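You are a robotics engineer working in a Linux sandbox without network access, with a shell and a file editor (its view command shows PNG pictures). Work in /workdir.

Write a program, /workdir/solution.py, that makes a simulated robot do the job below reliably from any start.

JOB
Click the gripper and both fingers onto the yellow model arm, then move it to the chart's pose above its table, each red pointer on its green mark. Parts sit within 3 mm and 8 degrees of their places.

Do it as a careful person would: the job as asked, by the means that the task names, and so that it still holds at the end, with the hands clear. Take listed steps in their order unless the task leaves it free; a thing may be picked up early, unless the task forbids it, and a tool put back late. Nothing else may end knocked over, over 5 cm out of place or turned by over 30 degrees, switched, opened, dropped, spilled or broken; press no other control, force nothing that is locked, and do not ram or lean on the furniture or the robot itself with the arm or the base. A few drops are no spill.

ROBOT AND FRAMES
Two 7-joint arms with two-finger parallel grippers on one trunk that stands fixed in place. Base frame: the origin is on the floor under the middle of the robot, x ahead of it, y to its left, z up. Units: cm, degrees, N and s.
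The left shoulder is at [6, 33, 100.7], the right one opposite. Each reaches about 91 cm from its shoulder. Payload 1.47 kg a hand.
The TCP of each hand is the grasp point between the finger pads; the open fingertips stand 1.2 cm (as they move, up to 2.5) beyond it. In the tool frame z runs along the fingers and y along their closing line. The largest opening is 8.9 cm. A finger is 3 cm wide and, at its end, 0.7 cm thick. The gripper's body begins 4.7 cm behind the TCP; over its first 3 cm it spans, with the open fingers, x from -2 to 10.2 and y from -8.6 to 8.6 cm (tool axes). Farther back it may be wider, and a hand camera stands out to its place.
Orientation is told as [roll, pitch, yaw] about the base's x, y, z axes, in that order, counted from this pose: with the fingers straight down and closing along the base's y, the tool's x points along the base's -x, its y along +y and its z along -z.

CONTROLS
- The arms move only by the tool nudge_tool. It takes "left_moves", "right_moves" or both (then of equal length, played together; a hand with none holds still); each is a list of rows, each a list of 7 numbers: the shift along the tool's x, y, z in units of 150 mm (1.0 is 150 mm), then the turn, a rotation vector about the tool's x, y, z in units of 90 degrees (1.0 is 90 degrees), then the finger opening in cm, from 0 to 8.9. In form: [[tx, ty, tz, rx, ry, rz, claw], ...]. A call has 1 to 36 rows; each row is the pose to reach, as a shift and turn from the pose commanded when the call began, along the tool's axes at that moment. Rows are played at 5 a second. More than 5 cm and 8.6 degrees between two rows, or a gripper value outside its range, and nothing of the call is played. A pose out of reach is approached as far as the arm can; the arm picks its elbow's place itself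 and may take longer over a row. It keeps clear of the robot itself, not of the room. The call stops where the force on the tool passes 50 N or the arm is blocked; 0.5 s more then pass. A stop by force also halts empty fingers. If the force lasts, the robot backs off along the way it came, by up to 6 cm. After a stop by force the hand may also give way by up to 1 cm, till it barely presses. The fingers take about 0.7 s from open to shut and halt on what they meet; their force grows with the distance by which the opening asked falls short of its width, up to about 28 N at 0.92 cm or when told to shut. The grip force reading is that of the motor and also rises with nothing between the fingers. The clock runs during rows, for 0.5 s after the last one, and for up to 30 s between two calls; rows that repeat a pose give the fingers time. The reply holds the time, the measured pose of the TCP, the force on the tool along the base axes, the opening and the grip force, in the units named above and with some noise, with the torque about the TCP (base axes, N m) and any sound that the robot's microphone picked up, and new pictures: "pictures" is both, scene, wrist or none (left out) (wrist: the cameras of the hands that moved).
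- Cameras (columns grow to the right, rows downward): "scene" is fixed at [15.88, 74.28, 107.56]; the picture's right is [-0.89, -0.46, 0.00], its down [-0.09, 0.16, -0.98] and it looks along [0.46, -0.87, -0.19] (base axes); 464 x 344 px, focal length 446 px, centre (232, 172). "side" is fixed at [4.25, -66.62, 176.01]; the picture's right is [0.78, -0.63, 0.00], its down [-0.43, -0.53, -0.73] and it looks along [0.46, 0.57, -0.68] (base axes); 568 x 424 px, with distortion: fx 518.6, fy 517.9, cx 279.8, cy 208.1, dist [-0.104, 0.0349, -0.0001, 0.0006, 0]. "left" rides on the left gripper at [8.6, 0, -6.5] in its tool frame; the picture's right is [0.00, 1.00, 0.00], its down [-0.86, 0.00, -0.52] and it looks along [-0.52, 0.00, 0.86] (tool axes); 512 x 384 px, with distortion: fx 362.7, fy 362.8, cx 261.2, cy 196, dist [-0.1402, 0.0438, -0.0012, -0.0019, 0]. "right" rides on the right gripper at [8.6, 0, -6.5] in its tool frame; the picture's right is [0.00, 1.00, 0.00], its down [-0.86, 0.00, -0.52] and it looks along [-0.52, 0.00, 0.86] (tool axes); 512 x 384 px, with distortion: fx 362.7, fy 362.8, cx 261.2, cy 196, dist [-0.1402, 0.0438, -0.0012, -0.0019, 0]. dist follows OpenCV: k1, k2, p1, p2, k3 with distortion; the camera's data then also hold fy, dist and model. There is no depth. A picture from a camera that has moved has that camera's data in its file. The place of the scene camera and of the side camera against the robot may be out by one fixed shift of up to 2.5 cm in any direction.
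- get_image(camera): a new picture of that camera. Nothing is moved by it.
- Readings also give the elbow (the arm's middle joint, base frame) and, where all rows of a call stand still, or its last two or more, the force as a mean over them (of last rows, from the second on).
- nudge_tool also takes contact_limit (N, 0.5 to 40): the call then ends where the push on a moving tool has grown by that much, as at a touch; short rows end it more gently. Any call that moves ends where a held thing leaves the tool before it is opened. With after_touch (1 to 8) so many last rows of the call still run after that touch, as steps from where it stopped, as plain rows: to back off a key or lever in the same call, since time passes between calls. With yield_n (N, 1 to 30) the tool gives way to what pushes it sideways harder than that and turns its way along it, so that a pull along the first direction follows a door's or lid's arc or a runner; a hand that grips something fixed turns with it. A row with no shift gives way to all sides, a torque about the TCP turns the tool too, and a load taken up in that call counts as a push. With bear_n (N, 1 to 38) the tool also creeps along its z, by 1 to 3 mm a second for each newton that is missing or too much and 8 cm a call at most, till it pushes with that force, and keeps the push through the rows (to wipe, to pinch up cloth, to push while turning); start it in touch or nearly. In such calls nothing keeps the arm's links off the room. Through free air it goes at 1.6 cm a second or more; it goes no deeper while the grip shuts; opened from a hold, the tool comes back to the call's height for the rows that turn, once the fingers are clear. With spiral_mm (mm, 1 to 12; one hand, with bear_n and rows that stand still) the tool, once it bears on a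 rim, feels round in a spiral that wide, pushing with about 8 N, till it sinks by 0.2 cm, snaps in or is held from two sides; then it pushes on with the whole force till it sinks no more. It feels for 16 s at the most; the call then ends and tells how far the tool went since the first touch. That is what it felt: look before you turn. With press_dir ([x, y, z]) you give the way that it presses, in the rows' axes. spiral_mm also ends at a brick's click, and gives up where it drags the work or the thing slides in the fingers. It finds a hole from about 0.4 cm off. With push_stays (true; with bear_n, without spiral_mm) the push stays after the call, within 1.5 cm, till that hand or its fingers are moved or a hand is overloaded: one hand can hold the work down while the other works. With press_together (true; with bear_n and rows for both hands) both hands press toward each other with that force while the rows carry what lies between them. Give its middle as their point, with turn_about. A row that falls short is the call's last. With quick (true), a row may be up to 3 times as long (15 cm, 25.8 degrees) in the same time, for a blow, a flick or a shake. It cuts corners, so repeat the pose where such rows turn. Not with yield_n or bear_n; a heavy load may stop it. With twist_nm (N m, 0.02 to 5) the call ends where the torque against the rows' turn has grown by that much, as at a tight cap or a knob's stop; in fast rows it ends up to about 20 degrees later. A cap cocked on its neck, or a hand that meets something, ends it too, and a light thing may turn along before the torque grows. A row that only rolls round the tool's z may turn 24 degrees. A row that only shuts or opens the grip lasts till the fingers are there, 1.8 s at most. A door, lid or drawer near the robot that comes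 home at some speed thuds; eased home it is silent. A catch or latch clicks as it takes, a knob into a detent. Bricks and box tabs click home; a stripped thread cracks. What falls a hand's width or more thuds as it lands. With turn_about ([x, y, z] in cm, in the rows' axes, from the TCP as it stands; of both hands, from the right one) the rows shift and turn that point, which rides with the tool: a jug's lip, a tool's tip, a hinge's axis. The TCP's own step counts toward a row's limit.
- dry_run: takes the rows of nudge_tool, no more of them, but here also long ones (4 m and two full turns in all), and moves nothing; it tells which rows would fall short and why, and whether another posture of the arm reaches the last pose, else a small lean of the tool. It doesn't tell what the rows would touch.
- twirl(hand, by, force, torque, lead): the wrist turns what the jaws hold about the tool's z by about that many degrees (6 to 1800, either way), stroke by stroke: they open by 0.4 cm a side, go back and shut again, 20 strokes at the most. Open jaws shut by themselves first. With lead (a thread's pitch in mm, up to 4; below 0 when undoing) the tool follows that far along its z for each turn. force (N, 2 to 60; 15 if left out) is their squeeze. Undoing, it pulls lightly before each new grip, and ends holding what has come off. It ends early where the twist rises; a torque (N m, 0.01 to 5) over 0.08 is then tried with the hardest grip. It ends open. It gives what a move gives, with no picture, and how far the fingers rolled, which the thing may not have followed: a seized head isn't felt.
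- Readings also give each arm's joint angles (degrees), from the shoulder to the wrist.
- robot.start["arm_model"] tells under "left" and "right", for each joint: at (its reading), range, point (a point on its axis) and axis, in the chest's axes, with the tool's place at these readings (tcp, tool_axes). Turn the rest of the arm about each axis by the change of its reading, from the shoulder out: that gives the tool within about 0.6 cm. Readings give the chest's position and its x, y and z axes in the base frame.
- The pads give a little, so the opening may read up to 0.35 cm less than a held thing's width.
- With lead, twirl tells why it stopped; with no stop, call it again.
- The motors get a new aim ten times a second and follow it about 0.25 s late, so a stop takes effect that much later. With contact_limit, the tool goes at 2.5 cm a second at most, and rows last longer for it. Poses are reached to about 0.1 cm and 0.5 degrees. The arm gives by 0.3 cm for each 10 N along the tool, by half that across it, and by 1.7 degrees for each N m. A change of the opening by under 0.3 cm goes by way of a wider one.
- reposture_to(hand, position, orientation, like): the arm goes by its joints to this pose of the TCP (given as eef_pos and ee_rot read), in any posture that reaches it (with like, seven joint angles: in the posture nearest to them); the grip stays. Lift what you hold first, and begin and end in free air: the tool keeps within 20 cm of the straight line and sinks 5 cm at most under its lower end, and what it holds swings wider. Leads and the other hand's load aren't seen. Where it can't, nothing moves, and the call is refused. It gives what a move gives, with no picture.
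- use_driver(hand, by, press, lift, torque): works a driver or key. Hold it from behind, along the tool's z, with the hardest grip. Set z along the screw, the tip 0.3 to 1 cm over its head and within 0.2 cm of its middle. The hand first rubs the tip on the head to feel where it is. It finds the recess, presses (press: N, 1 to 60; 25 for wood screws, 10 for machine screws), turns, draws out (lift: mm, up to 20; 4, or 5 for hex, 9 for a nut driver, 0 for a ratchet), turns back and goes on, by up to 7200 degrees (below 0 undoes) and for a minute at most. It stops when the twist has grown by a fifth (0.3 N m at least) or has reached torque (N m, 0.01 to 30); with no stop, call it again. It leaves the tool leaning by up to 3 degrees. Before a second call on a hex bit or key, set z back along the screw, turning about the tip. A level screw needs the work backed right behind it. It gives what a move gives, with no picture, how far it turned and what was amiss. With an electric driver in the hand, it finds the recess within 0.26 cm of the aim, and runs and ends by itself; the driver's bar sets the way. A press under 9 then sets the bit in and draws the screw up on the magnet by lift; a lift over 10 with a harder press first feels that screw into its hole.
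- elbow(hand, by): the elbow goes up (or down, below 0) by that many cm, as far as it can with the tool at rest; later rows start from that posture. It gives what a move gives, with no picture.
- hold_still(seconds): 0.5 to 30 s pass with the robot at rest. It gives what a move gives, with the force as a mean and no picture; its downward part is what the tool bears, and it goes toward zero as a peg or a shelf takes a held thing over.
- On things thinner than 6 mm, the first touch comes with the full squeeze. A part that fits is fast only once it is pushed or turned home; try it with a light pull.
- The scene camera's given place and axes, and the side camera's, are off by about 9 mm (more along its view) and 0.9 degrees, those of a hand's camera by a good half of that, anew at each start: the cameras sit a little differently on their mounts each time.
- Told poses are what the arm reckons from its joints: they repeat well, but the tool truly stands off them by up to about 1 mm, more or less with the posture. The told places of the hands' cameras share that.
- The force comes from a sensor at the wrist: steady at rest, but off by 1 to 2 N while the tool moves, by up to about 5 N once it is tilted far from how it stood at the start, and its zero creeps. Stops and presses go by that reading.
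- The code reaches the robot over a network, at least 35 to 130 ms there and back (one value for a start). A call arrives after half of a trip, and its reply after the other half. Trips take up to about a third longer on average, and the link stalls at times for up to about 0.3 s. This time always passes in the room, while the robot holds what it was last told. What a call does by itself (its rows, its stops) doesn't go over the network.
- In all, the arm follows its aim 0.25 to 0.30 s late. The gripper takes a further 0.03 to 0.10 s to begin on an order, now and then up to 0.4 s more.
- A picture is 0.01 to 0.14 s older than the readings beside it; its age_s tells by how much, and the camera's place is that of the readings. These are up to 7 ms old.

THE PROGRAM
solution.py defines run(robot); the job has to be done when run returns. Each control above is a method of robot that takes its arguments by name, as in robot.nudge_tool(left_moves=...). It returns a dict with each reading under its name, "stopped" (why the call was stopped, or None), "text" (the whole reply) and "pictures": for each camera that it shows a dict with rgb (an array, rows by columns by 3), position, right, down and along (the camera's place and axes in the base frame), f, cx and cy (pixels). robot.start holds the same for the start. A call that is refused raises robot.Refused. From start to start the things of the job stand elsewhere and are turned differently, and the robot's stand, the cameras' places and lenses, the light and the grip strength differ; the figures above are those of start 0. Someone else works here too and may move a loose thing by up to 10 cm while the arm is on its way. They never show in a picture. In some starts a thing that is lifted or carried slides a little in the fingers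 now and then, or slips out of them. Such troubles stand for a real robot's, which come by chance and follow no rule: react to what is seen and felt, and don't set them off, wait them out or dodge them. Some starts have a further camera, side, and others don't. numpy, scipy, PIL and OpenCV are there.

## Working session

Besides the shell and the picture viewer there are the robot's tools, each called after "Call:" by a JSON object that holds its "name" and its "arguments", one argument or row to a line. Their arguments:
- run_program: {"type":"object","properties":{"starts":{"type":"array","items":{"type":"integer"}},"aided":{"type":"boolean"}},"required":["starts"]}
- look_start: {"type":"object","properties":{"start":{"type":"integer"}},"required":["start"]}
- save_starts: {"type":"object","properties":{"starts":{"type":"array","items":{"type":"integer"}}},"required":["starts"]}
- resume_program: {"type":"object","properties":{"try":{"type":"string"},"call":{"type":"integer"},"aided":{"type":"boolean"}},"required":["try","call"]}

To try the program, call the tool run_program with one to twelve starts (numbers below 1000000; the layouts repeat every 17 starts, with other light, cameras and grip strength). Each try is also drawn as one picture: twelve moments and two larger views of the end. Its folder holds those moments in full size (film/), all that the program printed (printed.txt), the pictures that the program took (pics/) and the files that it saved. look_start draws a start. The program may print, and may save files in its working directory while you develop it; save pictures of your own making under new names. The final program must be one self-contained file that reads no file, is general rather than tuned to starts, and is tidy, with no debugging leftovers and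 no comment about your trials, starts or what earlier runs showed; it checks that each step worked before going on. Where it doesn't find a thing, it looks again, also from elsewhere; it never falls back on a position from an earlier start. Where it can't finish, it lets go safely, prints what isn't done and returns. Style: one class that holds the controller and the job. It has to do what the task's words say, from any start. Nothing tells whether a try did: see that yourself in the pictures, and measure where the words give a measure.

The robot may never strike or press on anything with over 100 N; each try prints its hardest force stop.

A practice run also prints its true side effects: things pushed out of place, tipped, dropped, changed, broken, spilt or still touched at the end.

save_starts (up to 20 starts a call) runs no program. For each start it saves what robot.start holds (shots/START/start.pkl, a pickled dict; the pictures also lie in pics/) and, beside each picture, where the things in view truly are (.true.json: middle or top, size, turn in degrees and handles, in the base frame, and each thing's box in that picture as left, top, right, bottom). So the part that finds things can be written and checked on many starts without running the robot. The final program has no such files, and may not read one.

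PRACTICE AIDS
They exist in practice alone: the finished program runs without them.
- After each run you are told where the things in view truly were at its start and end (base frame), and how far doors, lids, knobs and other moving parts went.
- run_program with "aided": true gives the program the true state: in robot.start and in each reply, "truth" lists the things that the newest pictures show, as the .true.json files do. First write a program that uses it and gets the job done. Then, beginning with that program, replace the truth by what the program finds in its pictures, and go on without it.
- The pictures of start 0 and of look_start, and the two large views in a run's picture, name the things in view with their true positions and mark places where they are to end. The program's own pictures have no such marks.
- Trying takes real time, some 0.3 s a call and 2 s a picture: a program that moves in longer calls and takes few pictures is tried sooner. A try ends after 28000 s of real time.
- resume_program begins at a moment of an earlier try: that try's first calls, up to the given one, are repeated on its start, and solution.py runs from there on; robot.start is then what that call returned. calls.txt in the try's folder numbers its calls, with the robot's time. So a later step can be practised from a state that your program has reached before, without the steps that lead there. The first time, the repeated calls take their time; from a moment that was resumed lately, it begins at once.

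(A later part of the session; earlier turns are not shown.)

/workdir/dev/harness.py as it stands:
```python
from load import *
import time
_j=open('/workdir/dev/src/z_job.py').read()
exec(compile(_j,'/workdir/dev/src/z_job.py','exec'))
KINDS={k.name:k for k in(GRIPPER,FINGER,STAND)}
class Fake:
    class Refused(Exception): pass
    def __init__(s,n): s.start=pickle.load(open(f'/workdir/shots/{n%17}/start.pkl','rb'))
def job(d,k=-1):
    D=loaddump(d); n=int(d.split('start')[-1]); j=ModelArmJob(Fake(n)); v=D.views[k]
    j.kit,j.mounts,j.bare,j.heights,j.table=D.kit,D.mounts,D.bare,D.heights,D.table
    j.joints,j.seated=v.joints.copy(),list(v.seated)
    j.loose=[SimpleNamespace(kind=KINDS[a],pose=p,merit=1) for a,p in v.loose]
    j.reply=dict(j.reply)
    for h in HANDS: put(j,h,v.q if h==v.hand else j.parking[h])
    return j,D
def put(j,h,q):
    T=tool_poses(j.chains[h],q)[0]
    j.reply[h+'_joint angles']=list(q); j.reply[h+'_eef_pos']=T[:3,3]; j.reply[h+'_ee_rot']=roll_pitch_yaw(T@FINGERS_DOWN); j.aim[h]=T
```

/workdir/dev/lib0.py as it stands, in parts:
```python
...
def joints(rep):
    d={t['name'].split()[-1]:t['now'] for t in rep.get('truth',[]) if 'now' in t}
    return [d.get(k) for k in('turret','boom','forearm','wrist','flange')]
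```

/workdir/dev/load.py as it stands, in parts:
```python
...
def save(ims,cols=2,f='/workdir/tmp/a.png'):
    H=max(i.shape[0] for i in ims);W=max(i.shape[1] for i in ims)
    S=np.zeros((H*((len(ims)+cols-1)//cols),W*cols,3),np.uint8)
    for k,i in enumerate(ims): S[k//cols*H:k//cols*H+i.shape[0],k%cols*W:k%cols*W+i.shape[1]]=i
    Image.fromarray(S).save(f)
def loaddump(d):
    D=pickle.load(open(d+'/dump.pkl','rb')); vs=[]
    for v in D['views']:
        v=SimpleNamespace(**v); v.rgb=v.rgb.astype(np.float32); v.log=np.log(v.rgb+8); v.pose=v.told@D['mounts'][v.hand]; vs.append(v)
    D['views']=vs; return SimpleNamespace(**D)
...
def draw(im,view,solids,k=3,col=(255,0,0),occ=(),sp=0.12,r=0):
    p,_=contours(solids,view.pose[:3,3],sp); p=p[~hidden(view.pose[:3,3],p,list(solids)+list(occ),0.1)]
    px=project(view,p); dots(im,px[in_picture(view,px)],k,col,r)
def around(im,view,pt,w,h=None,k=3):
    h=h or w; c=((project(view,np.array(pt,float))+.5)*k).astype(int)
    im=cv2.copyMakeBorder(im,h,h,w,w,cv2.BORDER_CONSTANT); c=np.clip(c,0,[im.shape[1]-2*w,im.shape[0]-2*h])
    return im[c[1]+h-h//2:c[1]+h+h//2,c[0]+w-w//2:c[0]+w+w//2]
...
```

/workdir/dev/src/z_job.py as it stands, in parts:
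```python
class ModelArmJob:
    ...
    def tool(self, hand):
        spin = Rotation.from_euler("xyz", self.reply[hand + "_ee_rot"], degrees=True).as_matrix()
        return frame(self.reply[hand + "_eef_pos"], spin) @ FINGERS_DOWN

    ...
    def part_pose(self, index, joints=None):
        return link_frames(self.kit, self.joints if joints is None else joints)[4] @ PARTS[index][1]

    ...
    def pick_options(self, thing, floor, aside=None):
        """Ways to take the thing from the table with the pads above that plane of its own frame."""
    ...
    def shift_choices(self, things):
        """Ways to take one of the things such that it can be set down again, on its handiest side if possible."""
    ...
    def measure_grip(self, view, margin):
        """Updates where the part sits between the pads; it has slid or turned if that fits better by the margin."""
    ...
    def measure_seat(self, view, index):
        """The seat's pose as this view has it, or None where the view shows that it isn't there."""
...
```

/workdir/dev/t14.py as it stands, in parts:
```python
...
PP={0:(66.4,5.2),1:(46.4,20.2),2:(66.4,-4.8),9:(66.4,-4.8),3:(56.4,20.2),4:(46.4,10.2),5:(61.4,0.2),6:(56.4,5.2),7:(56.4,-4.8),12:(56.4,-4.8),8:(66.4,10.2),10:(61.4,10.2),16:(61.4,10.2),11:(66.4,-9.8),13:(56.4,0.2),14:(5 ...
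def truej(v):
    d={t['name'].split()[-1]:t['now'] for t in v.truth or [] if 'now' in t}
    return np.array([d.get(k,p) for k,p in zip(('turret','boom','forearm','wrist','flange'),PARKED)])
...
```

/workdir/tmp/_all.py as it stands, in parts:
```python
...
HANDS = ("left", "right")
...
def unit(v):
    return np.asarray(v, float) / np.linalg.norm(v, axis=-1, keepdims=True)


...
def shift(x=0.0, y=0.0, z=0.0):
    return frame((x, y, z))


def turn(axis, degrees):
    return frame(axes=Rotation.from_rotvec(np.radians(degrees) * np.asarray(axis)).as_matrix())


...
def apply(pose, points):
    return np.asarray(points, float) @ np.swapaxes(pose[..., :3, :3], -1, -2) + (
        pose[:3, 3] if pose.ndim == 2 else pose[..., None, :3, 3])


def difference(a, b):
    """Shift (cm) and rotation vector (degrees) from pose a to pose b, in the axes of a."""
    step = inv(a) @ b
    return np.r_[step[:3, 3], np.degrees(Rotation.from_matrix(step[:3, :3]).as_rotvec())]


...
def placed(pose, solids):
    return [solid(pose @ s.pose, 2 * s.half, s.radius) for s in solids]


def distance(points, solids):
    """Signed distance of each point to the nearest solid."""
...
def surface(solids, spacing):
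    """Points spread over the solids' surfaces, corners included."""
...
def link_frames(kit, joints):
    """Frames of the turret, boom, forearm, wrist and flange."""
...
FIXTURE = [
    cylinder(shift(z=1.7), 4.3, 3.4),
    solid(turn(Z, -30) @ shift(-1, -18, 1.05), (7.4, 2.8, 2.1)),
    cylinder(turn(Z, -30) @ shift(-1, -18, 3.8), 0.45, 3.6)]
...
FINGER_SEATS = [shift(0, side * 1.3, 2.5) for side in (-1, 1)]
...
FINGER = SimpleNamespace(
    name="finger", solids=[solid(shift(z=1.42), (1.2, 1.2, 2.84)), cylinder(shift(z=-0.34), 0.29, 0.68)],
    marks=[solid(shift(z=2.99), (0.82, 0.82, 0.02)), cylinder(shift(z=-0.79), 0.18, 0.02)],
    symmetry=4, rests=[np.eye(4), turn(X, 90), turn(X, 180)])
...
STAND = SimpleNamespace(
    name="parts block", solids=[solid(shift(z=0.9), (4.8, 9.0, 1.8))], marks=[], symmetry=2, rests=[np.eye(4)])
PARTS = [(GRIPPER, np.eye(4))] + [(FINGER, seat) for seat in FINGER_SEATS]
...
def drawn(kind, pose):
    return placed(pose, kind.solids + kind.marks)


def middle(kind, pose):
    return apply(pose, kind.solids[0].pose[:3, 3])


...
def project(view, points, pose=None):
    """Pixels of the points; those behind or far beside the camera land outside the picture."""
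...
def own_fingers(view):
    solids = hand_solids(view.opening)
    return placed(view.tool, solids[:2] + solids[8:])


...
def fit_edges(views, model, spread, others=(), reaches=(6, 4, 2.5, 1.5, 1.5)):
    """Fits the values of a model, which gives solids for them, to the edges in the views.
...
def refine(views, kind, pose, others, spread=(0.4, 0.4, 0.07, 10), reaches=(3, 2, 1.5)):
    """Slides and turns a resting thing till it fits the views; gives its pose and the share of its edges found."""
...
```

View /workdir/tmp/s.png

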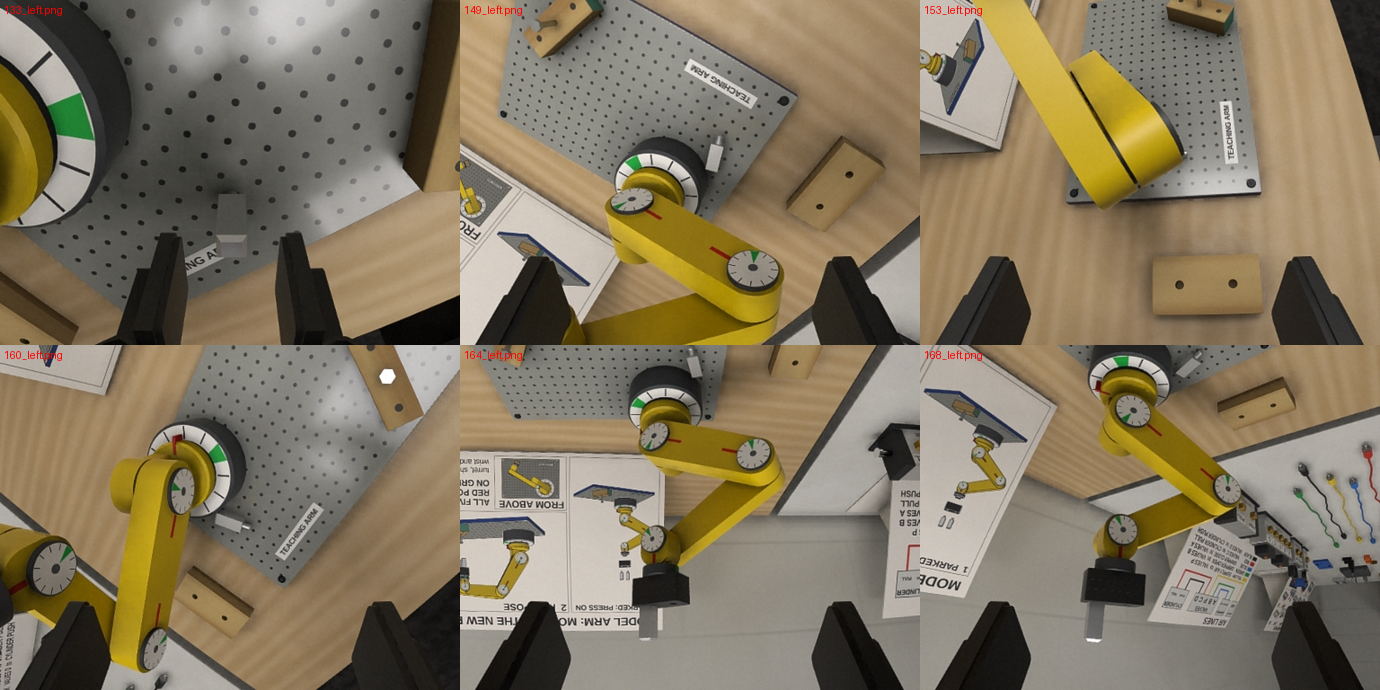

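Call:
{"name": "run_program", "arguments": {
  "starts": [61,50],
  "aided": true
}}

```text
start 61: the program ran to its end; ended at 363 s after 239 calls; force stops 0; side effects: none; picture: runs/027_start61/film.png
truly, at the start (base frame, cm): model gripper middle [67.0, -12.9, 75.2], turned -5.0 degrees; model finger middle [63.4, 18.4, 75.9], turned 60.0 degrees; model finger middle [52.3, 5.7, 76.9], turned 146.0 degrees; model arm flange middle [60.5, 9.7, 98.5], turned to 0.0 degrees (shut -30.0, open 150.0); model arm wrist middle [60.5, 9.7, 96.2], turned to -60.0 degrees (shut -90.0, open 120.0); model forearm middle [59.1, 15.6, 92.2], turned to 120.0 degrees (shut 0.0, open 120.0); model arm boom middle [58.1, 13.9, 86.3], turned to -60.0 degrees (shut -60.0, open 60.0); model arm turret middle [61.8, 10.4, 81.9], turned to 30.0 degrees (shut -120.0, open 120.0); parts block middle [52.7, 25.0, 74.9], turned -90.0 degrees; red hose plug middle [41.4, 45.3, 74.7], turned -7.0 degrees; black hose plug middle [52.2, 46.3, 74.7], turned -7.0 degrees
truly, at the end (base frame, cm): model gripper middle [51.6, -4.8, 89.4], turned 150.0 degrees; model finger middle [52.7, -5.5, 87.0], turned 151.0 degrees; model finger middle [50.4, -4.2, 87.0], turned -31.0 degrees; red hose plug middle [41.4, 45.3, 74.7], turned -7.0 degrees
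truly, parts that move: model arm flange turns from -30 (shut) to 150 (open) degrees: 0 at the start, 0 to 90.1 on the way, 90 at the end; model arm wrist turns from -90 (shut) to 120 (open) degrees: -60 at the start, -60.2 to 90.3 on the way, 90.3 at the end; model forearm turns from 0 (shut) to 120 (open) degrees: 120 at the start, 60.1 to 120 on the way, 60.1 at the end; model arm boom turns from -60 (shut) to 60 (open) degrees: -60 at the start, -60 to 29.4 on the way, 29.4 at the end; model arm turret turns from -120 (shut) to 120 (open) degrees: 30 at the start, -30 to 30 on the way, -30 at the end
Done: parts mounted, all pointers on their marks.
real 245 s, robot 210 s; calls 239, pics 39

start 50: the program ran to its end; ended at 372 s after 244 calls; force stops 0; side effects: none; picture: runs/027_start50/film.png
truly, at the start (base frame, cm): model gripper middle [47.8, -20.4, 75.2], turned 22.0 degrees; model finger middle [58.6, 0.2, 76.9], turned -96.0 degrees; model finger middle [57.9, 24.2, 74.6], turned -61.0 degrees; model arm flange middle [60.5, 9.7, 98.5], turned to 0.0 degrees (shut -30.0, open 150.0); model forearm middle [59.1, 15.6, 92.2], turned to 120.0 degrees (shut 0.0, open 120.0); model arm wrist middle [60.5, 9.7, 96.2], turned to -60.0 degrees (shut -90.0, open 120.0); model arm boom middle [58.1, 13.9, 86.3], turned to -60.0 degrees (shut -60.0, open 60.0); parts block middle [49.8, 24.2, 74.9], turned -82.0 degrees; model arm turret middle [61.8, 10.4, 81.9], turned to 30.0 degrees (shut -120.0, open 120.0); red hose plug middle [41.4, 45.3, 74.7], turned -7.0 degrees; black hose plug middle [52.2, 46.3, 74.7], turned -7.0 degrees
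truly, at the end (base frame, cm): model gripper middle [51.6, -4.9, 89.3], turned 150.0 degrees; model finger middle [52.7, -5.5, 86.9], turned -29.0 degrees; model finger middle [50.5, -4.2, 86.9], turned -119.0 degrees; red hose plug middle [41.4, 45.3, 74.7], turned -7.0 degrees
truly, parts that move: model arm flange turns from -30 (shut) to 150 (open) degrees: 0 at the start, -0.8 to 90 on the way, 90 at the end; model forearm turns from 0 (shut) to 120 (open) degrees: 120 at the start, 60.2 to 120 on the way, 60.2 at the end; model arm wrist turns from -90 (shut) to 120 (open) degrees: -60 at the start, -60.3 to 89.9 on the way, 89.9 at the end; model arm boom turns from -60 (shut) to 60 (open) degrees: -60 at the start, -60 to 29.8 on the way, 29.8 at the end; model arm turret turns from -120 (shut) to 120 (open) degrees: 30 at the start, -29.9 to 30 on the way, -29.8 at the end
Done: parts mounted, all pointers on their marks.
real 253 s, robot 220 s; calls 244, pics 42
```

```bash
cd /workdir/runs; cut -c 1-230 027_start61/log.txt; echo; cut -c 1-230 027_start50/log.txt
```

```text
survey [2-46 v9 cpu 3] (array([61.4 , 10.19, 75.04]), 10)
take_stock [46-46 v9 cpu 5] gripper [  5.57 -23.03] z1.0 m1.81 err [-0.03  0.06  0.06] tilt 0/0 | parts block [-8.7  14.83] z1.0 m1.61 err [0.   0.02 0.05] tilt 0/0 | finger [1.99 8.19] z1.0 m1.38 err [-0.01 -0.02  0.  ] tilt 0/0 
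parts_seen [52-52 v11 cpu 0] ([False, False, False], array([0.15, 0.1 , 0.06]))
inspect [46-52 v11 cpu 0] (array([ 30.79, -59.89, 120.16, -60.09,  -0.37]), [30.0, -60.0, 120.0, -60.0, 0.0], array([-60.  ,  94.  , -58.  , 150.  ,  89.45]))
read_goal [46-52 v11 cpu 0] [-30.  30.  60.  90.  90.]
pick [52-64 v13 cpu 0] (True, 'right', 'total 2.7 lean 30 open 7.0', array([0.91]), 4.79)
   [66 reposture_to] ['heard: thud', 'stopped (right hand): the held thing left the tool; the commanded pose is now the measured one']
forget [85-85 v16 cpu 0] ['finger']
take_stock [85-85 v16 cpu 1] parts block [-8.7  14.83] z1.0 m1.61 err [0.   0.02 0.05] tilt 0/0 | finger [1.99 8.19] z1.0 m1.38 err [-0.01 -0.02  0.  ] tilt 0/0 | gripper [-12.66  -5.46] z-0.0 m1.65 err [-0.01  0.11  0.05] tilt 90
search_near [68-85 v16 cpu 2] 
recover [66-85 v16 cpu 2] 
put_down [66-85 v16 cpu 2] 
seat [64-85 v16 cpu 3] [False, False, False]
parts_seen [95-95 v18 cpu 0] ([False, False, False], array([0.17, 0.1 , 0.01]))
inspect [85-95 v18 cpu 2] (array([ 30.63, -59.87, 120.07, -59.95,  -0.2 ]), [30.0, -60.0, 120.0, -60.0, 0.0], array([-60.  ,  93.52, -58.4 , 149.48,  91.31]))
pick [95-105 v20 cpu 0] (True, 'left', 'total 0.7 lean 0 open 4.7', array([0.93]), 2.48)
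   [107 nudge_tool] ["stopped in row 27 (left hand): the force on the tool changed by as much as was asked; the commanded pose now lies on the row's lin"]
take_stock [122-122 v23 cpu 1] parts block [-8.7  14.83] z1.0 m1.61 err [0.   0.02 0.05] tilt 0/0 | finger [1.99 8.19] z1.0 m1.38 err [-0.01 -0.02  0.  ] tilt 0/0 | finger [-9.82 -1.89] z0.0 m1.44 err [-0.    0.15  0.02] tilt 90/9
search_near [109-122 v23 cpu 2] 
put_down [105-122 v23 cpu 2] 
shift_part [95-122 v23 cpu 4] 
pick [122-133 v25 cpu 0] (True, 'left', 'total 2.7 lean 0 open 7.0', array([0.95]), 4.79)
measure_grip [138-138 v26 cpu 0] (array([-0.01]), array([-0.08,  0.08, -0.06]), 'err [-0.03 -0.16 -0.12] tilt 0/0')
measure_seat [138-138 v26 cpu 0] (0, (array([0., 0., 0., 0., 0.]), array([nan])))
   [140 nudge_tool] ['heard: snap']
parts_seen [144-144 v27 cpu 0] ([True, False, False], array([0.93, 0.01, 0.04]))
seat [133-144 v27 cpu 1] [True, False, False]
pick [144-157 v29 cpu 2] (True, 'left', 'total 2.9 lean 30 open 3.4', array([0.82]), 1.23)
measure_grip [163-163 v30 cpu 0] (array([0.05]), array([-0.  ,  0.05, -0.  ]), 'err [-0.02  0.09  0.03] tilt 1/0')
measure_seat [163-163 v30 cpu 0] (1, (array([-0.  ,  0.03, -0.02, -0.26, -7.83]), array([0.87])))
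   [165 nudge_tool] ['heard: snap']
parts_seen [169-169 v31 cpu 0] ([True, True, False], array([0.89, 0.65, 0.22]))
seat [157-169 v31 cpu 1] [True, True, False]
pick [169-181 v33 cpu 1] (True, 'left', 'total 4.9 lean 15 open 3.4', array([0.72]), 1.19)
measure_grip [189-189 v34 cpu 0] (array([0.04]), array([ 0.03, -0.01,  0.02]), 'err [-0.08  0.13 -0.06] tilt 3/0')
measure_seat [189-189 v34 cpu 0] (2, (array([ 0.05,  0.14, -0.02, -0.41, -1.12]), array([0.76])))
   [191 nudge_tool] ["stopped in row 12 (left hand): the force on the tool changed by as much as was asked; the commanded pose now lies on the row's lin"]
measure_grip [194-194 v35 cpu 0] (array([2.95]), array([0.05, 0.11, 0.1 ]), 'err [-0.15  0.08  0.06] tilt 3/3')
measure_seat [194-194 v35 cpu 0] (2, (array([ 0.03,  0.15, -0.02, -0.5 , -1.15]), array([0.75])))
   [196 nudge_tool] ['heard: snap']
parts_seen [200-200 v36 cpu 0] ([True, True, True], array([0.86, 0.73, 0.88]))
seat [181-200 v36 cpu 2] [True, True, True]
   [208 nudge_tool] ['heard: click, click, click']
turn_joints [200-210 v36 cpu 1] (True, 4, array([ 30.63, -59.87, 120.07, -59.95,  90.  ]), [30.0, -60.0, 120.0, -59.7, 90.1])
   [220 nudge_tool] ['heard: click, click, click, click']
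   [221 nudge_tool] ['heard: click, click, click']
turn_joints [210-223 v36 cpu 3] (True, 3, array([-30.,  30.,  60.,  90.,  90.]), [-30.0, 29.4, 60.1, 90.3, 90.0])
parts_seen [235-235 v38 cpu 0] ([True, True, True], array([0.84, 0.89, 0.93]))
inspect [223-235 v38 cpu 5] (array([-29.7 ,  29.81,  59.92,  89.9 ,  90.4 ]), [-30.0, 29.4, 60.1, 90.3, 90.0], array([-1.8 ,  2.  , -2.  , -2.  ,  1.07]))
check [235-235 v38 cpu 0] True

survey [2-45 v9 cpu 3] (array([61.32, 10.26, 74.88]), 10)
take_stock [45-45 v9 cpu 6] gripper [-13.5 -30.7] z1.0 m1.65 err [ 0.02 -0.04 -0.08] tilt 0/0 | parts block [-11.64  14.06] z1.0 m1.23 err [-0.13  0.12 -0.16] tilt 0/0 | finger [-4.61 13.45] z0.0 m1.30 err [-0.22  0.03 -0.04] tilt
parts_seen [51-51 v11 cpu 0] ([False, False, False], array([0.11, 0.08, 0.06]))
inspect [45-51 v11 cpu 0] (array([ 29.44, -59.91, 119.65, -59.76,   0.11]), [30.0, -60.0, 120.0, -60.0, 0.0], array([-58.  ,  87.  , -61.47, 149.  ,  88.23]))
read_goal [45-51 v11 cpu 0] [-30.  30.  60.  90.  90.]
pick [51-61 v13 cpu 0] (True, 'left', 'total 1.4 lean 0 open 4.8', array([0.85]), 2.58)
measure_grip [65-65 v14 cpu 0] (array([-0.14]), array([-0.05,  0.03, -0.06]), 'err [-0.18  0.09 -0.14] tilt 0/0')
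measure_seat [65-65 v14 cpu 0] (0, (array([-0.02, -0.02,  0.01, -0.07,  0.07]), array([0.51])))
   [67 nudge_tool] ['heard: snap']
parts_seen [71-71 v15 cpu 0] ([True, False, False], array([0.87, 0.19, 0.11]))
seat [61-71 v15 cpu 1] [True, False, False]
pick [71-84 v17 cpu 0] (True, 'left', 'total 1.7 lean 15 open 3.4', array([0.32]), 1.22)
measure_grip [89-89 v18 cpu 0] (array([-0.54]), array([-0.08,  0.05, -0.07]), 'err [ 0.04 -0.02 -0.19] tilt 0/1')
measure_seat [89-89 v18 cpu 0] (1, (array([ 0.01, -0.02, -0.02, -0.15, -4.9 ]), array([0.49])))
   [91 nudge_tool] ["stopped in row 13 (left hand): the force on the tool changed by as much as was asked; the commanded pose now lies on the row's lin"]
measure_grip [94-94 v19 cpu 0] (array([9.76]), array([ 0.29, -0.14, -0.02]), 'err [ 0.07  0.2  -0.13] tilt 1/10')
measure_seat [94-94 v19 cpu 0] (1, (array([ 0.03, -0.07, -0.03, -0.1 , -5.37]), array([0.54])))
   [96 nudge_tool] ["stopped in row 12 (left hand): the force on the tool changed by as much as was asked; the commanded pose now lies on the row's lin"]
measure_grip [99-99 v20 cpu 0] (array([2.71]), array([-0.03,  0.12,  0.23]), 'err [ 0.12  0.03 -0.38] tilt 9/3')
measure_seat [99-99 v20 cpu 0] (1, (array([ 0.01, -0.1 , -0.02, -0.01, -5.71]), array([0.64])))
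   [101 nudge_tool] ["stopped in row 14 (left hand): the force on the tool changed by as much as was asked; the commanded pose now lies on the row's lin"]
measure_grip [104-104 v21 cpu 0] (array([-12.12]), array([-0.17, -0.03, -0.12]), 'err [ 0.11  0.12 -0.23] tilt 12/12')
measure_seat [104-104 v21 cpu 0] (1, (array([ 0.02, -0.05, -0.02, -0.18, -5.97]), array([0.65])))
   [106 nudge_tool] ["stopped in row 12 (left hand): the force on the tool changed by as much as was asked; the commanded pose now lies on the row's lin"]
measure_grip [109-109 v22 cpu 0] (array([8.02]), array([ 0.11,  0.03, -0.12]), 'err [ 0.13  0.1  -0.1 ] tilt 0/8')
measure_seat [109-109 v22 cpu 0] (1, (array([ 0.01, -0.12, -0.03, -0.01, -6.42]), array([0.72])))
   [111 nudge_tool] ["stopped in row 12 (left hand): the force on the tool changed by as much as was asked; the commanded pose now lies on the row's lin"]
measure_grip [114-114 v23 cpu 0] (array([3.37]), array([ 0.11, -0.12,  0.2 ]), 'err [ 0.14  0.2  -0.35] tilt 8/4')
measure_seat [114-114 v23 cpu 0] (1, (array([ 0.11, -0.03, -0.02,  0.22, -1.95]), array([0.37])))
   [116 nudge_tool] ["stopped in row 14 (left hand): the force on the tool changed by as much as was asked; the commanded pose now lies on the row's lin"]
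measure_grip [119-119 v24 cpu 0] (array([-11.35]), array([-0.23,  0.13, -0.1 ]), 'err [ 0.12  0.11 -0.29] tilt 12/12')
measure_seat [119-119 v24 cpu 0] (1, (array([ 0.01, -0.1 , -0.05, -0.09, -5.45]), array([0.69])))
   [121 nudge_tool] ["stopped in row 12 (left hand): the force on the tool changed by as much as was asked; the commanded pose now lies on the row's lin"]
measure_grip [124-124 v25 cpu 0] (array([12.26]), array([ 0.23, -0.13,  0.1 ]), 'err [ 0.06  0.17 -0.25] tilt 0/12')
measure_seat [124-124 v25 cpu 0] (1, (array([ 0.01, -0.09, -0.03, -0.03, -6.44]), array([0.69])))
   [126 nudge_tool] ["stopped in row 14 (left hand): the force on the tool changed by as much as was asked; the commanded pose now lies on the row's lin"]
measure_grip [129-129 v26 cpu 0] (array([-12.3]), array([-0.23,  0.12, -0.09]), 'err [ 0.15  0.04 -0.32] tilt 12/12')
measure_seat [129-129 v26 cpu 0] (1, (array([ 0.03, -0.08, -0.03, -0.13, -6.38]), array([0.66])))
   [131 nudge_tool] ['heard: snap']
parts_seen [135-135 v27 cpu 0] ([True, True, False], array([0.62, 0.77, 0.17]))
seat [84-135 v27 cpu 4] [True, True, False]
pick [135-146 v29 cpu 0] (True, 'left', 'total 3.3 lean 30 open 3.4', array([0.57]), 1.22)
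   [151 nudge_tool] ["stopped in row 27 (left hand): the force on the tool changed by as much as was asked; the commanded pose now lies on the row's lin"]
take_stock [169-169 v32 cpu 0] parts block [-11.64  14.06] z1.0 m1.23 err [-0.13  0.12 -0.16] tilt 0/0 | finger [-19.98   1.78] z1.0 m1.24 err [-0.06 -0.06 -0.14] tilt 0/0
search_near [153-169 v32 cpu 1] 
put_down [146-169 v32 cpu 3] 
shift_part [135-169 v32 cpu 5] 
pick [169-180 v34 cpu 0] (True, 'left', 'total 2.6 lean 0 open 3.4', array([0.48]), 1.22)
measure_grip [185-185 v35 cpu 0] (array([0.68]), array([ 0.03,  0.1 , -0.02]), 'err [-0.19  0.04 -0.2 ] tilt 0/1')
measure_seat [185-185 v35 cpu 0] (2, (array([ 0.02, -0.05, -0.01,  0.11, -6.68]), array([0.62])))
   [187 nudge_tool] ["stopped in row 13 (left hand): the force on the tool changed by as much as was asked; the commanded pose now lies on the row's lin"]
measure_grip [190-190 v36 cpu 0] (array([-0.15]), array([-0.02, -0.01, -0.01]), 'err [-0.2   0.02 -0.18] tilt 1/1')
measure_seat [190-190 v36 cpu 0] (2, (array([ 0.02, -0.02, -0.01,  0.11, -5.35]), array([0.62])))
   [192 nudge_tool] ["stopped in row 14 (left hand): the force on the tool changed by as much as was asked; the commanded pose now lies on the row's lin"]
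measure_grip [195-195 v37 cpu 0] (array([0.02]), array([-0.01,  0.  , -0.01]), 'err [-0.18  0.09 -0.13] tilt 1/1')
measure_seat [195-195 v37 cpu 0] (2, (array([-0.03, -0.01, -0.1 , -0.05, -6.08]), array([0.59])))
   [197 nudge_tool] ["stopped in row 12 (left hand): the force on the tool changed by as much as was asked; the commanded pose now lies on the row's lin"]
measure_grip [200-200 v38 cpu 0] (array([-0.03]), array([ 0.03, -0.02,  0.04]), 'err [-0.15  0.02 -0.24] tilt 1/0')
measure_seat [200-200 v38 cpu 0] (2, (array([-0.02, -0.03, -0.12, -0.03, -4.93]), array([0.64])))
   [202 nudge_tool] ['heard: snap']
parts_seen [206-206 v39 cpu 0] ([True, True, True], array([0.73, 0.75, 0.56]))
seat [180-206 v39 cpu 3] [True, True, True]
   [213 nudge_tool] ['heard: click, click, click']
turn_joints [206-215 v39 cpu 1] (True, 4, array([ 29.44, -59.91, 119.65, -59.76,  90.  ]), [30.0, -60.0, 120.0, -60.2, 89.8])
   [225 nudge_tool] ['heard: click, click, click, click']
   [226 nudge_tool] ['heard: click, click, click']
turn_joints [215-228 v39 cpu 2] (True, 3, array([-30.,  30.,  60.,  90.,  90.]), [-29.8, 29.8, 60.2, 89.9, 90.0])
parts_seen [240-240 v41 cpu 0] ([True, True, True], array([0.57, 0.76, 0.68]))
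inspect [228-240 v41 cpu 4] (array([-30.21,  30.57,  58.84,  90.06,  89.81]), [-29.8, 29.8, 60.2, 89.9, 90.0], array([-1.5 , 10.44,  0.9 , -1.  ,  0.55]))
check [240-240 v41 cpu 0] True
```

```bash
cd /workdir/dev; cat load.py; cat > t17.py <<'E'
from harness import *
j,D=job('/workdir/runs/027_start61',31)
j.loose=[t for t in j.loose if t.kind is STAND]
print(j.seated,j.joints,j.kit[:3,3])
for h in HANDS: put(j,h,j.parking[h])
for yaw in (-45,-38,-30,-20,135,150):
    pose=shift(55.7,13.4,75.6)@turn(Z,yaw)@turn(Y,90)@shift(z=-1.1)
    th=SimpleNamespace(kind=FINGER,pose=pose,merit=1)
    j.loose=[t for t in j.loose if t.kind is STAND]+[th]
    print(yaw,'gap',distance(surface(placed(pose,FINGER.solids),0.3),placed(j.kit,FIXTURE)).min())
    st=j.joints
    for sw in (0,-60,60,-120,90):
        j.joints=st+[sw,0,0,0,0]
        t=time.time()
        o=j.pick_options(th,(Z,0.5)); c=j.shift_choices([th])
        print('   ',sw,len(o),len(c),[round(x.total,1) for x in c[:3]],'%.1f'%(time.time()-t))
    j.joints=st
E
python3 t17.py
```

```text
import glob,os,pickle,sys
_d=os.path.dirname(os.path.abspath(__file__))
_src=''.join(open(f).read() for f in sorted(glob.glob(_d+'/src/[a-y]_*.py')))
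open('/workdir/tmp/_all.py','w').write(_src)
exec(compile(_src,'/workdir/tmp/_all.py','exec'))
from PIL import Image
R0=np.diag([-1.,1.,-1.])
def toolpose(d,h): return frame(d[h+'_eef_pos'],Rotation.from_euler('xyz',d[h+'_ee_rot'],degrees=True).as_matrix()@R0)
def oldview(f):
    d=pickle.load(open(f,'rb')); h=list(d['pictures'])[0]
    return make_view(d['pictures'][h],h,toolpose(d['last'],h),d['last'][h+'_width'])
def startview(s,h):
    d=pickle.load(open(f'/workdir/shots/{s}/start.pkl','rb'))
    return make_view(d['pictures'][h],h,toolpose(d,h),d[h+'_width'])
def big(view,k=3,gain=1): return cv2.resize(np.clip(view.rgb*gain,0,255).astype(np.uint8),None,fx=k,fy=k,interpolation=cv2.INTER_CUBIC)
def dots(im,px,k=3,col=(255,0,0),r=1):
    for p in px: cv2.circle(im,tuple(int(v) for v in np.round((p+0.5)*k-0.5)),r,col,-1) if r else im.__setitem__((int(np.clip(round((p[1]+.5)*k-.5),0,im.shape[0]-1)),int(np.clip(round((p[0]+.5)*k-.5),0,im.shape[1]-1))),col)
def wire(im,view,solids,k=3,col=(255,0,0),occ=None,r=0):
    for s in solids:
        p,n=outline(s,0.1); P=[apply(s.pose,p+Z*s.half[2]*e) for e in(-1,1)]
        P=np.concatenate(P); P=P[~hidden(view.pose[:3,3],P,occ or solids,0.15)]
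        px=project(view,P); dots(im,px[in_picture(view,px)],k,col,r)
def save(ims,cols=2,f='/workdir/tmp/a.png'):
    H=max(i.shape[0] for i in ims);W=max(i.shape[1] for i in ims)
    S=np.zeros((H*((len(ims)+cols-1)//cols),W*cols,3),np.uint8)
    for k,i in enumerate(ims): S[k//cols*H:k//cols*H+i.shape[0],k%cols*W:k%cols*W+i.shape[1]]=i
    Image.fromarray(S).save(f)
def loaddump(d):
    D=pickle.load(open(d+'/dump.pkl','rb')); vs=[]
    for v in D['views']:
        v=SimpleNamespace(**v); v.rgb=v.rgb.astype(np.float32); v.log=np.log(v.rgb+8); v.pose=v.told@D['mounts'][v.hand]; vs.append(v)
    D['views']=vs; return SimpleNamespace(**D)
np.set_printoptions(precision=2,suppress=True,linewidth=200)
def rd(s): return sorted(glob.glob(f'/workdir/runs/009_start{s}')+glob.glob(f'/workdir/runs/01[01]_start{s}'))[0]
def trueP(D): return np.array([[t['pivot'] for v in D.views for t in v.truth if t['name']=='model arm boom'][0][:2]+[75.]][0])
def draw(im,view,solids,k=3,col=(255,0,0),occ=(),sp=0.12,r=0):
    p,_=contours(solids,view.pose[:3,3],sp); p=p[~hidden(view.pose[:3,3],p,list(solids)+list(occ),0.1)]
    px=project(view,p); dots(im,px[in_picture(view,px)],k,col,r)
def around(im,view,pt,w,h=None,k=3):
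    h=h or w; c=((project(view,np.array(pt,float))+.5)*k).astype(int)
    im=cv2.copyMakeBorder(im,h,h,w,w,cv2.BORDER_CONSTANT); c=np.clip(c,0,[im.shape[1]-2*w,im.shape[0]-2*h])
    return im[c[1]+h-h//2:c[1]+h+h//2,c[0]+w-w//2:c[0]+w+w//2]
def recal(s):
    D=loaddump(rd(s)); f=f'/workdir/tmp/cal{s}.pkl'
    if not os.path.exists(f):
        K=shift(*trueP(D)); S=[]
        for v in D.views:
            v.pose=v.told; h=board_holes(v,K,PARKED)
            if h and np.allclose(np.ptp(h[0],axis=0)[:2]/PITCH,np.array(HOLES)-1): S.append((v,*h))
        pickle.dump(calibrate(S,K),open(f,'wb'))
    D.kit,D.mounts=pickle.load(open(f,'rb'))
    for v in D.views: v.pose=v.told@D.mounts[v.hand]
    return D
[True, True, False] [ 30.63 -59.87 120.07 -59.95  -0.22] [61.4  10.19 75.04]
-45 gap 0.40619135
    0 0 0 [] 4.5
    -60 0 4 [np.float64(5.2), np.float64(5.2), np.float64(5.2)] 2.2
    60 0 4 [np.float64(5.2), np.float64(5.2), np.float64(5.2)] 2.5
    -120 0 4 [np.float64(5.2), np.float64(5.2), np.float64(5.2)] 2.2
    90 0 4 [np.float64(5.2), np.float64(5.2), np.float64(5.2)] 2.5
-38 gap 0.443398
    0 0 0 [] 4.2
    -60 0 6 [np.float64(2.8), np.float64(3.4), np.float64(3.7)] 1.6
    60 0 8 [np.float64(5.7), np.float64(5.7), np.float64(5.7)] 2.5
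    -120 0 6 [np.float64(2.8), np.float64(3.3), np.float64(3.4)] 1.7
    90 0 2 [np.float64(3.9), np.float64(4.7)] 1.6
-30 gap 0.5024724
    0 0 8 [np.float64(5.2), np.float64(5.2), np.float64(5.2)] 2.3
    -60 0 6 [np.float64(2.8), np.float64(2.9), np.float64(3.2)] 1.7
    60 0 0 [] 3.9
    -120 0 6 [np.float64(2.7), np.float64(3.0), np.float64(3.0)] 1.5
    90 0 2 [np.float64(3.6), np.float64(4.7)] 1.6
-20 gap 0.4381237
    0 0 8 [np.float64(4.6), np.float64(4.6), np.float64(4.6)] 2.7
    -60 0 6 [np.float64(3.2), np.float64(3.4), np.float64(3.8)] 1.6
    60 0 0 [] 5.9
    -120 0 6 [np.float64(3.1), np.float64(3.2), np.float64(3.8)] 1.7
    90 0 2 [np.float64(3.8), np.float64(4.8)] 1.7
135 gap 0.45435953
    0 0 0 [] 4.5
    -60 2 8 [np.float64(4.4), np.float64(4.4), np.float64(4.4)] 1.7
    60 0 4 [np.float64(5.2), np.float64(5.2), np.float64(5.2)] 1.3
    -120 2 8 [np.float64(4.4), np.float64(4.4), np.float64(4.4)] 1.2
    90 2 8 [np.float64(4.4), np.float64(4.4), np.float64(4.4)] 1.2
150 gap 0.46247768
    0 0 16 [np.float64(4.6), np.float64(4.6), np.float64(4.6)] 1.4
    -60 2 16 [np.float64(3.7), np.float64(3.7), np.float64(3.7)] 1.2
    60 0 16 [np.float64(4.5), np.float64(4.5), np.float64(4.5)] 1.2
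    -120 2 16 [np.float64(3.7), np.float64(3.7), np.float64(3.7)] 1.2
    90 2 16 [np.float64(3.7), np.float64(3.7), np.float64(3.7)] 1.2
```

```bash
cd /workdir/dev; cat > t18.py <<'E'
from harness import *
from PIL import Image
D=loaddump('/workdir/runs/027_start50')
ims=[]
for k in (17,18,19,21,35,38):
    v=D.views[k]; im=v.rgb.astype(np.uint8)
    if v.held:
        c=project(v,apply(v.tool@v.held[1],[0,0,1.0]))
    else: c=np.array([256,250])
    x,y=int(c[0]),int(c[1]); y=min(y,384-70)
    ims.append(cv2.resize(im[y-90:y+70,x-80:x+80],None,fx=3,fy=3,interpolation=cv2.INTER_CUBIC))
Image.fromarray(np.vstack([np.hstack(ims[:3]),np.hstack(ims[3:])])).save('/workdir/tmp/s.png')
E
python3 t18.py
```

```text
(no output)
```

View /workdir/tmp/s.png

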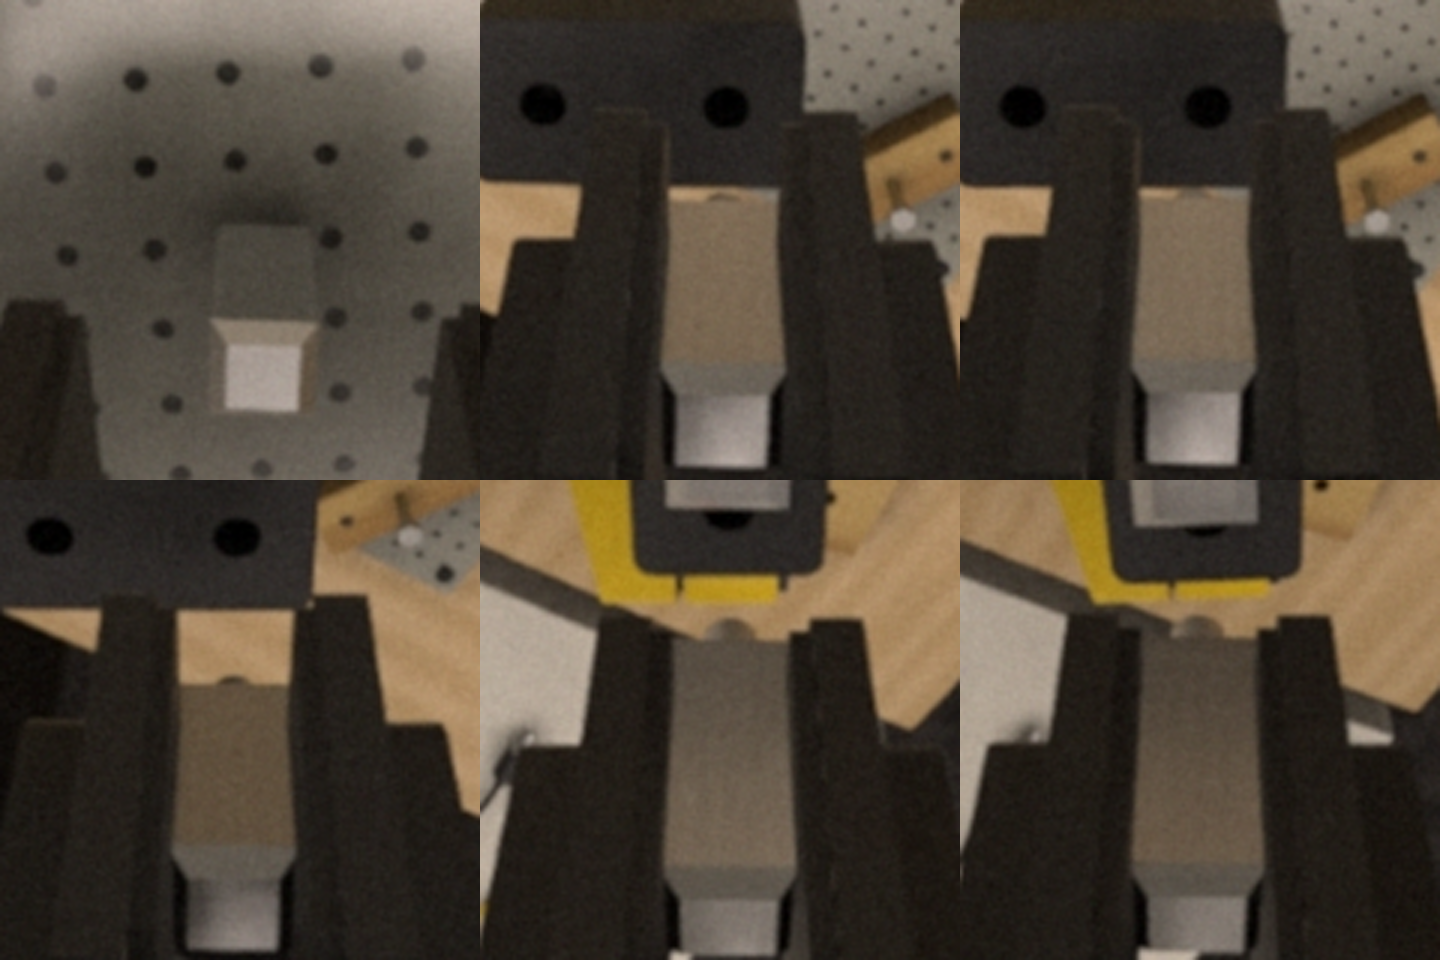

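```bash
cd /workdir/dev; cat > t19.py <<'E'
from t14 import *
d='/workdir/runs/027_start50'
j,D=job(d); K=shift(*PP[50%17],75)
print('kit err',(D.kit-K)[:3,3],{h:difference(np.eye(4),D.mounts[h]) for h in HANDS})
for k,v in enumerate(D.views):
    if not v.held: continue
    if not D.views[k-1].held: taken=v.held[1]
    j.seated=list(v.seated); j.loose=[]; j.joints=v.joints.copy(); kind=KINDS[v.held[0]]
    j.held=SimpleNamespace(kind=kind,grip=v.held[1],taken=taken,hand=v.hand)
    c=apply(v.tool@v.held[1],[0,0,0])
    idx=0 if v.held[0]=='gripper' else min((1,2),key=lambda i:np.linalg.norm(j.part_pose(i)[:2,3]-c[:2]))
    j.measure_grip(v,-1); far=j.held.grip; j.measure_grip(v,9); near=j.held.grip
    sh=[fit_edges([v],lambda x:drawn(kind,v.tool@shift(*x)@g),(0.01,)*3,(),(1.5,))[1][0] for g in (near,far)]
    s=j.measure_seat(v,idx)
    tb=[t for t in v.truth if t['name'].endswith('gripper')][0]
    al=unit(np.cross(Z,v.tool[:3,1])); al*=np.sign(al@(v.pose[:3,3]-s[:3,3])); A=np.array([al,v.tool[:3,1],Z])
    pose=v.tool@near; c=apply(pose,[0,0,1.1]) if kind is FINGER else middle(kind,pose)
    t=min([t for t in v.truth if t['name'].endswith(kind.name)],key=lambda t:np.linalg.norm(c-t['centre']))
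    T=link_frames(K,truej(v))[4]@PARTS[idx][1]
    if idx:
        cand=[shift(*tb['centre'])@turn(Z,tb['yaw']+a)@shift(z=-1.25)@FINGER_SEATS[0] for a in (0,90,180,270)] if 'yaw' in tb else [T]
        T2=min(cand,key=lambda c:np.linalg.norm(c[:3,3]-T[:3,3]))
    else: T2=T
    print(k,idx,'share',np.array(sh),'eg',A@(c-t['centre']),'es',A@(s-T)[:3,3],'es2',A@(s-T2)[:3,3],'tilt',t.get('tilt'),j.joints[4].round(1))
print(tb)
E
python3 t19.py
```

```text
kit err [-0.08  0.06 -0.12] {'left': array([-0.06, -0.27,  0.88, -0.07, -0.09, -0.66]), 'right': array([ 0.16,  0.55, -0.85,  0.14, -0.17, -0.93])}
14 0 share [0.59 0.6 ] eg [-0.17  0.11 -0.14] es [-0.12  0.07 -0.05] es2 [-0.12  0.07 -0.05] tilt 0 0.2
18 1 share [0.36 0.41] eg [ 0.02  0.03 -0.19] es [-0.09 -0.1  -0.1 ] es2 [-0.06 -0.11 -0.14] tilt 0 -0.1
19 1 share [0.28 0.43] eg [ 0.16 -0.15 -0.26] es [-0.06 -0.12 -0.09] es2 [-0.12 -0.1  -0.15] tilt 1 0.9
20 1 share [0.3  0.46] eg [ 0.16  0.06 -0.28] es [-0.08 -0.08 -0.09] es2 [-0.13 -0.05 -0.15] tilt 9 1.0
21 1 share [0.3  0.36] eg [ 0.16 -0.05 -0.23] es [-0.09 -0.12 -0.11] es2 [-0.15 -0.1  -0.17] tilt 12 0.5
22 1 share [0.37 0.51] eg [ 0.2  -0.01 -0.2 ] es [-0.08 -0.08 -0.09] es2 [-0.14 -0.04 -0.16] tilt 0 0.8
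23 1 share [0.29 0.49] eg [ 0.18 -0.11 -0.28] es [-0.13 -0.08 -0.07] es2 [-0.18 -0.04 -0.13] tilt 8 -0.6
24 1 share [0.31 0.39] eg [ 0.16 -0.04 -0.29] es [-0.1  -0.09 -0.11] es2 [-0.16 -0.07 -0.18] tilt 12 0.8
25 1 share [0.28 0.41] eg [ 0.1  -0.14 -0.18] es [-0.09 -0.1  -0.1 ] es2 [-0.15 -0.08 -0.16] tilt 0 0.8
26 1 share [0.31 0.41] eg [ 0.15  0.05 -0.32] es [-0.1  -0.11 -0.11] es2 [-0.16 -0.07 -0.17] tilt 12 0.0
35 2 share [0.64 0.65] eg [-0.13  0.14 -0.2 ] es [-0.08  0.05 -0.06] es2 [-0.03  0.02 -0.11] tilt 0 -0.4
36 2 share [0.61 0.6 ] eg [-0.11  0.16 -0.18] es [-0.1   0.03 -0.06] es2 [-0.06  0.   -0.1 ] tilt 1 -1.3
37 2 share [0.61 0.6 ] eg [-0.16  0.11 -0.13] es [-0.1   0.02 -0.05] es2 [-0.08 -0.02 -0.1 ] tilt 1 -2.7
38 2 share [0.62 0.63] eg [-0.08  0.12 -0.24] es [-0.05  0.05 -0.05] es2 [-0.04  0.02 -0.1 ] tilt 1 -0.6
{'name': 'model gripper', 'centre': [60.5, 9.7, 100.2], 'size': [4.8, 2.6, 2.5], 'yaw': 120.0, 'tilt': 0, 'foot_top_z': [98.9, 101.4]}
```

```bash
cd /workdir/dev; cat > t20.py <<'E'
from t14 import *
d='/workdir/runs/027_start50'
j,D=job(d); ims=[]
taken=D.views[18].held[1]
for k in (16,17):
    v=D.views[k]; im=big(v,5,1.5)
    pose=[p for n,p in v.loose if n=='finger']; pose=min(pose,key=lambda p:np.linalg.norm(p[:3,3]-v.tool[:3,3]))
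    pose,sh=refine([D.views[16],D.views[17]],FINGER,pose,[],(0.15,0.15,0.05,4),(7,4,2.5,1.5)); print(sh,pose[:3,3],[t for t in v.truth if 'finger' in t['name']])
    draw(im,v,drawn(FINGER,pose),5,r=1); ims.append(around(im,v,apply(pose,[0,0,1.4]),700,700,5))
for k in (18,19):
    v=D.views[k]; im=big(v,5,1.5)
    j.held=SimpleNamespace(kind=FINGER,grip=taken,taken=taken,hand=v.hand)
    j.measure_grip(v,-1); far=j.held.grip; j.measure_grip(v,9); near=j.held.grip
    draw(im,v,drawn(FINGER,v.tool@near),5,(255,0,0),own_fingers(v),r=1); draw(im,v,drawn(FINGER,v.tool@far),5,(0,255,0),own_fingers(v),r=1)
    ims.append(around(im,v,apply(v.tool@near,[0,0,1.4]),700,700,5))
save(ims)
E
python3 t20.py
```

```text
0.6341527836857155 [58.4   0.22 75.58] [{'name': 'model finger', 'centre': [58.6, 0.2, 76.9], 'size': [1.2, 1.2, 3.8], 'yaw': -96.0, 'tilt': 0, 'foot_top_z': [75.0, 78.8]}, {'name': 'model finger', 'centre': [57.9, 24.2, 74.6], 'size': [1.2, 1.2, 3.8], 'yaw': -61.0, 'tilt': 90, 'foot_top_z': [74.0, 75.2]}]
0.3972776454538547 [58.7   0.2  75.57] [{'name': 'model finger', 'centre': [58.6, 0.2, 76.9], 'size': [1.2, 1.2, 3.8], 'yaw': -96.0, 'tilt': 0, 'foot_top_z': [75.0, 78.8]}, {'name': 'model finger', 'centre': [57.9, 24.2, 74.6], 'size': [1.2, 1.2, 3.8], 'yaw': -61.0, 'tilt': 90, 'foot_top_z': [74.0, 75.2]}]
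```

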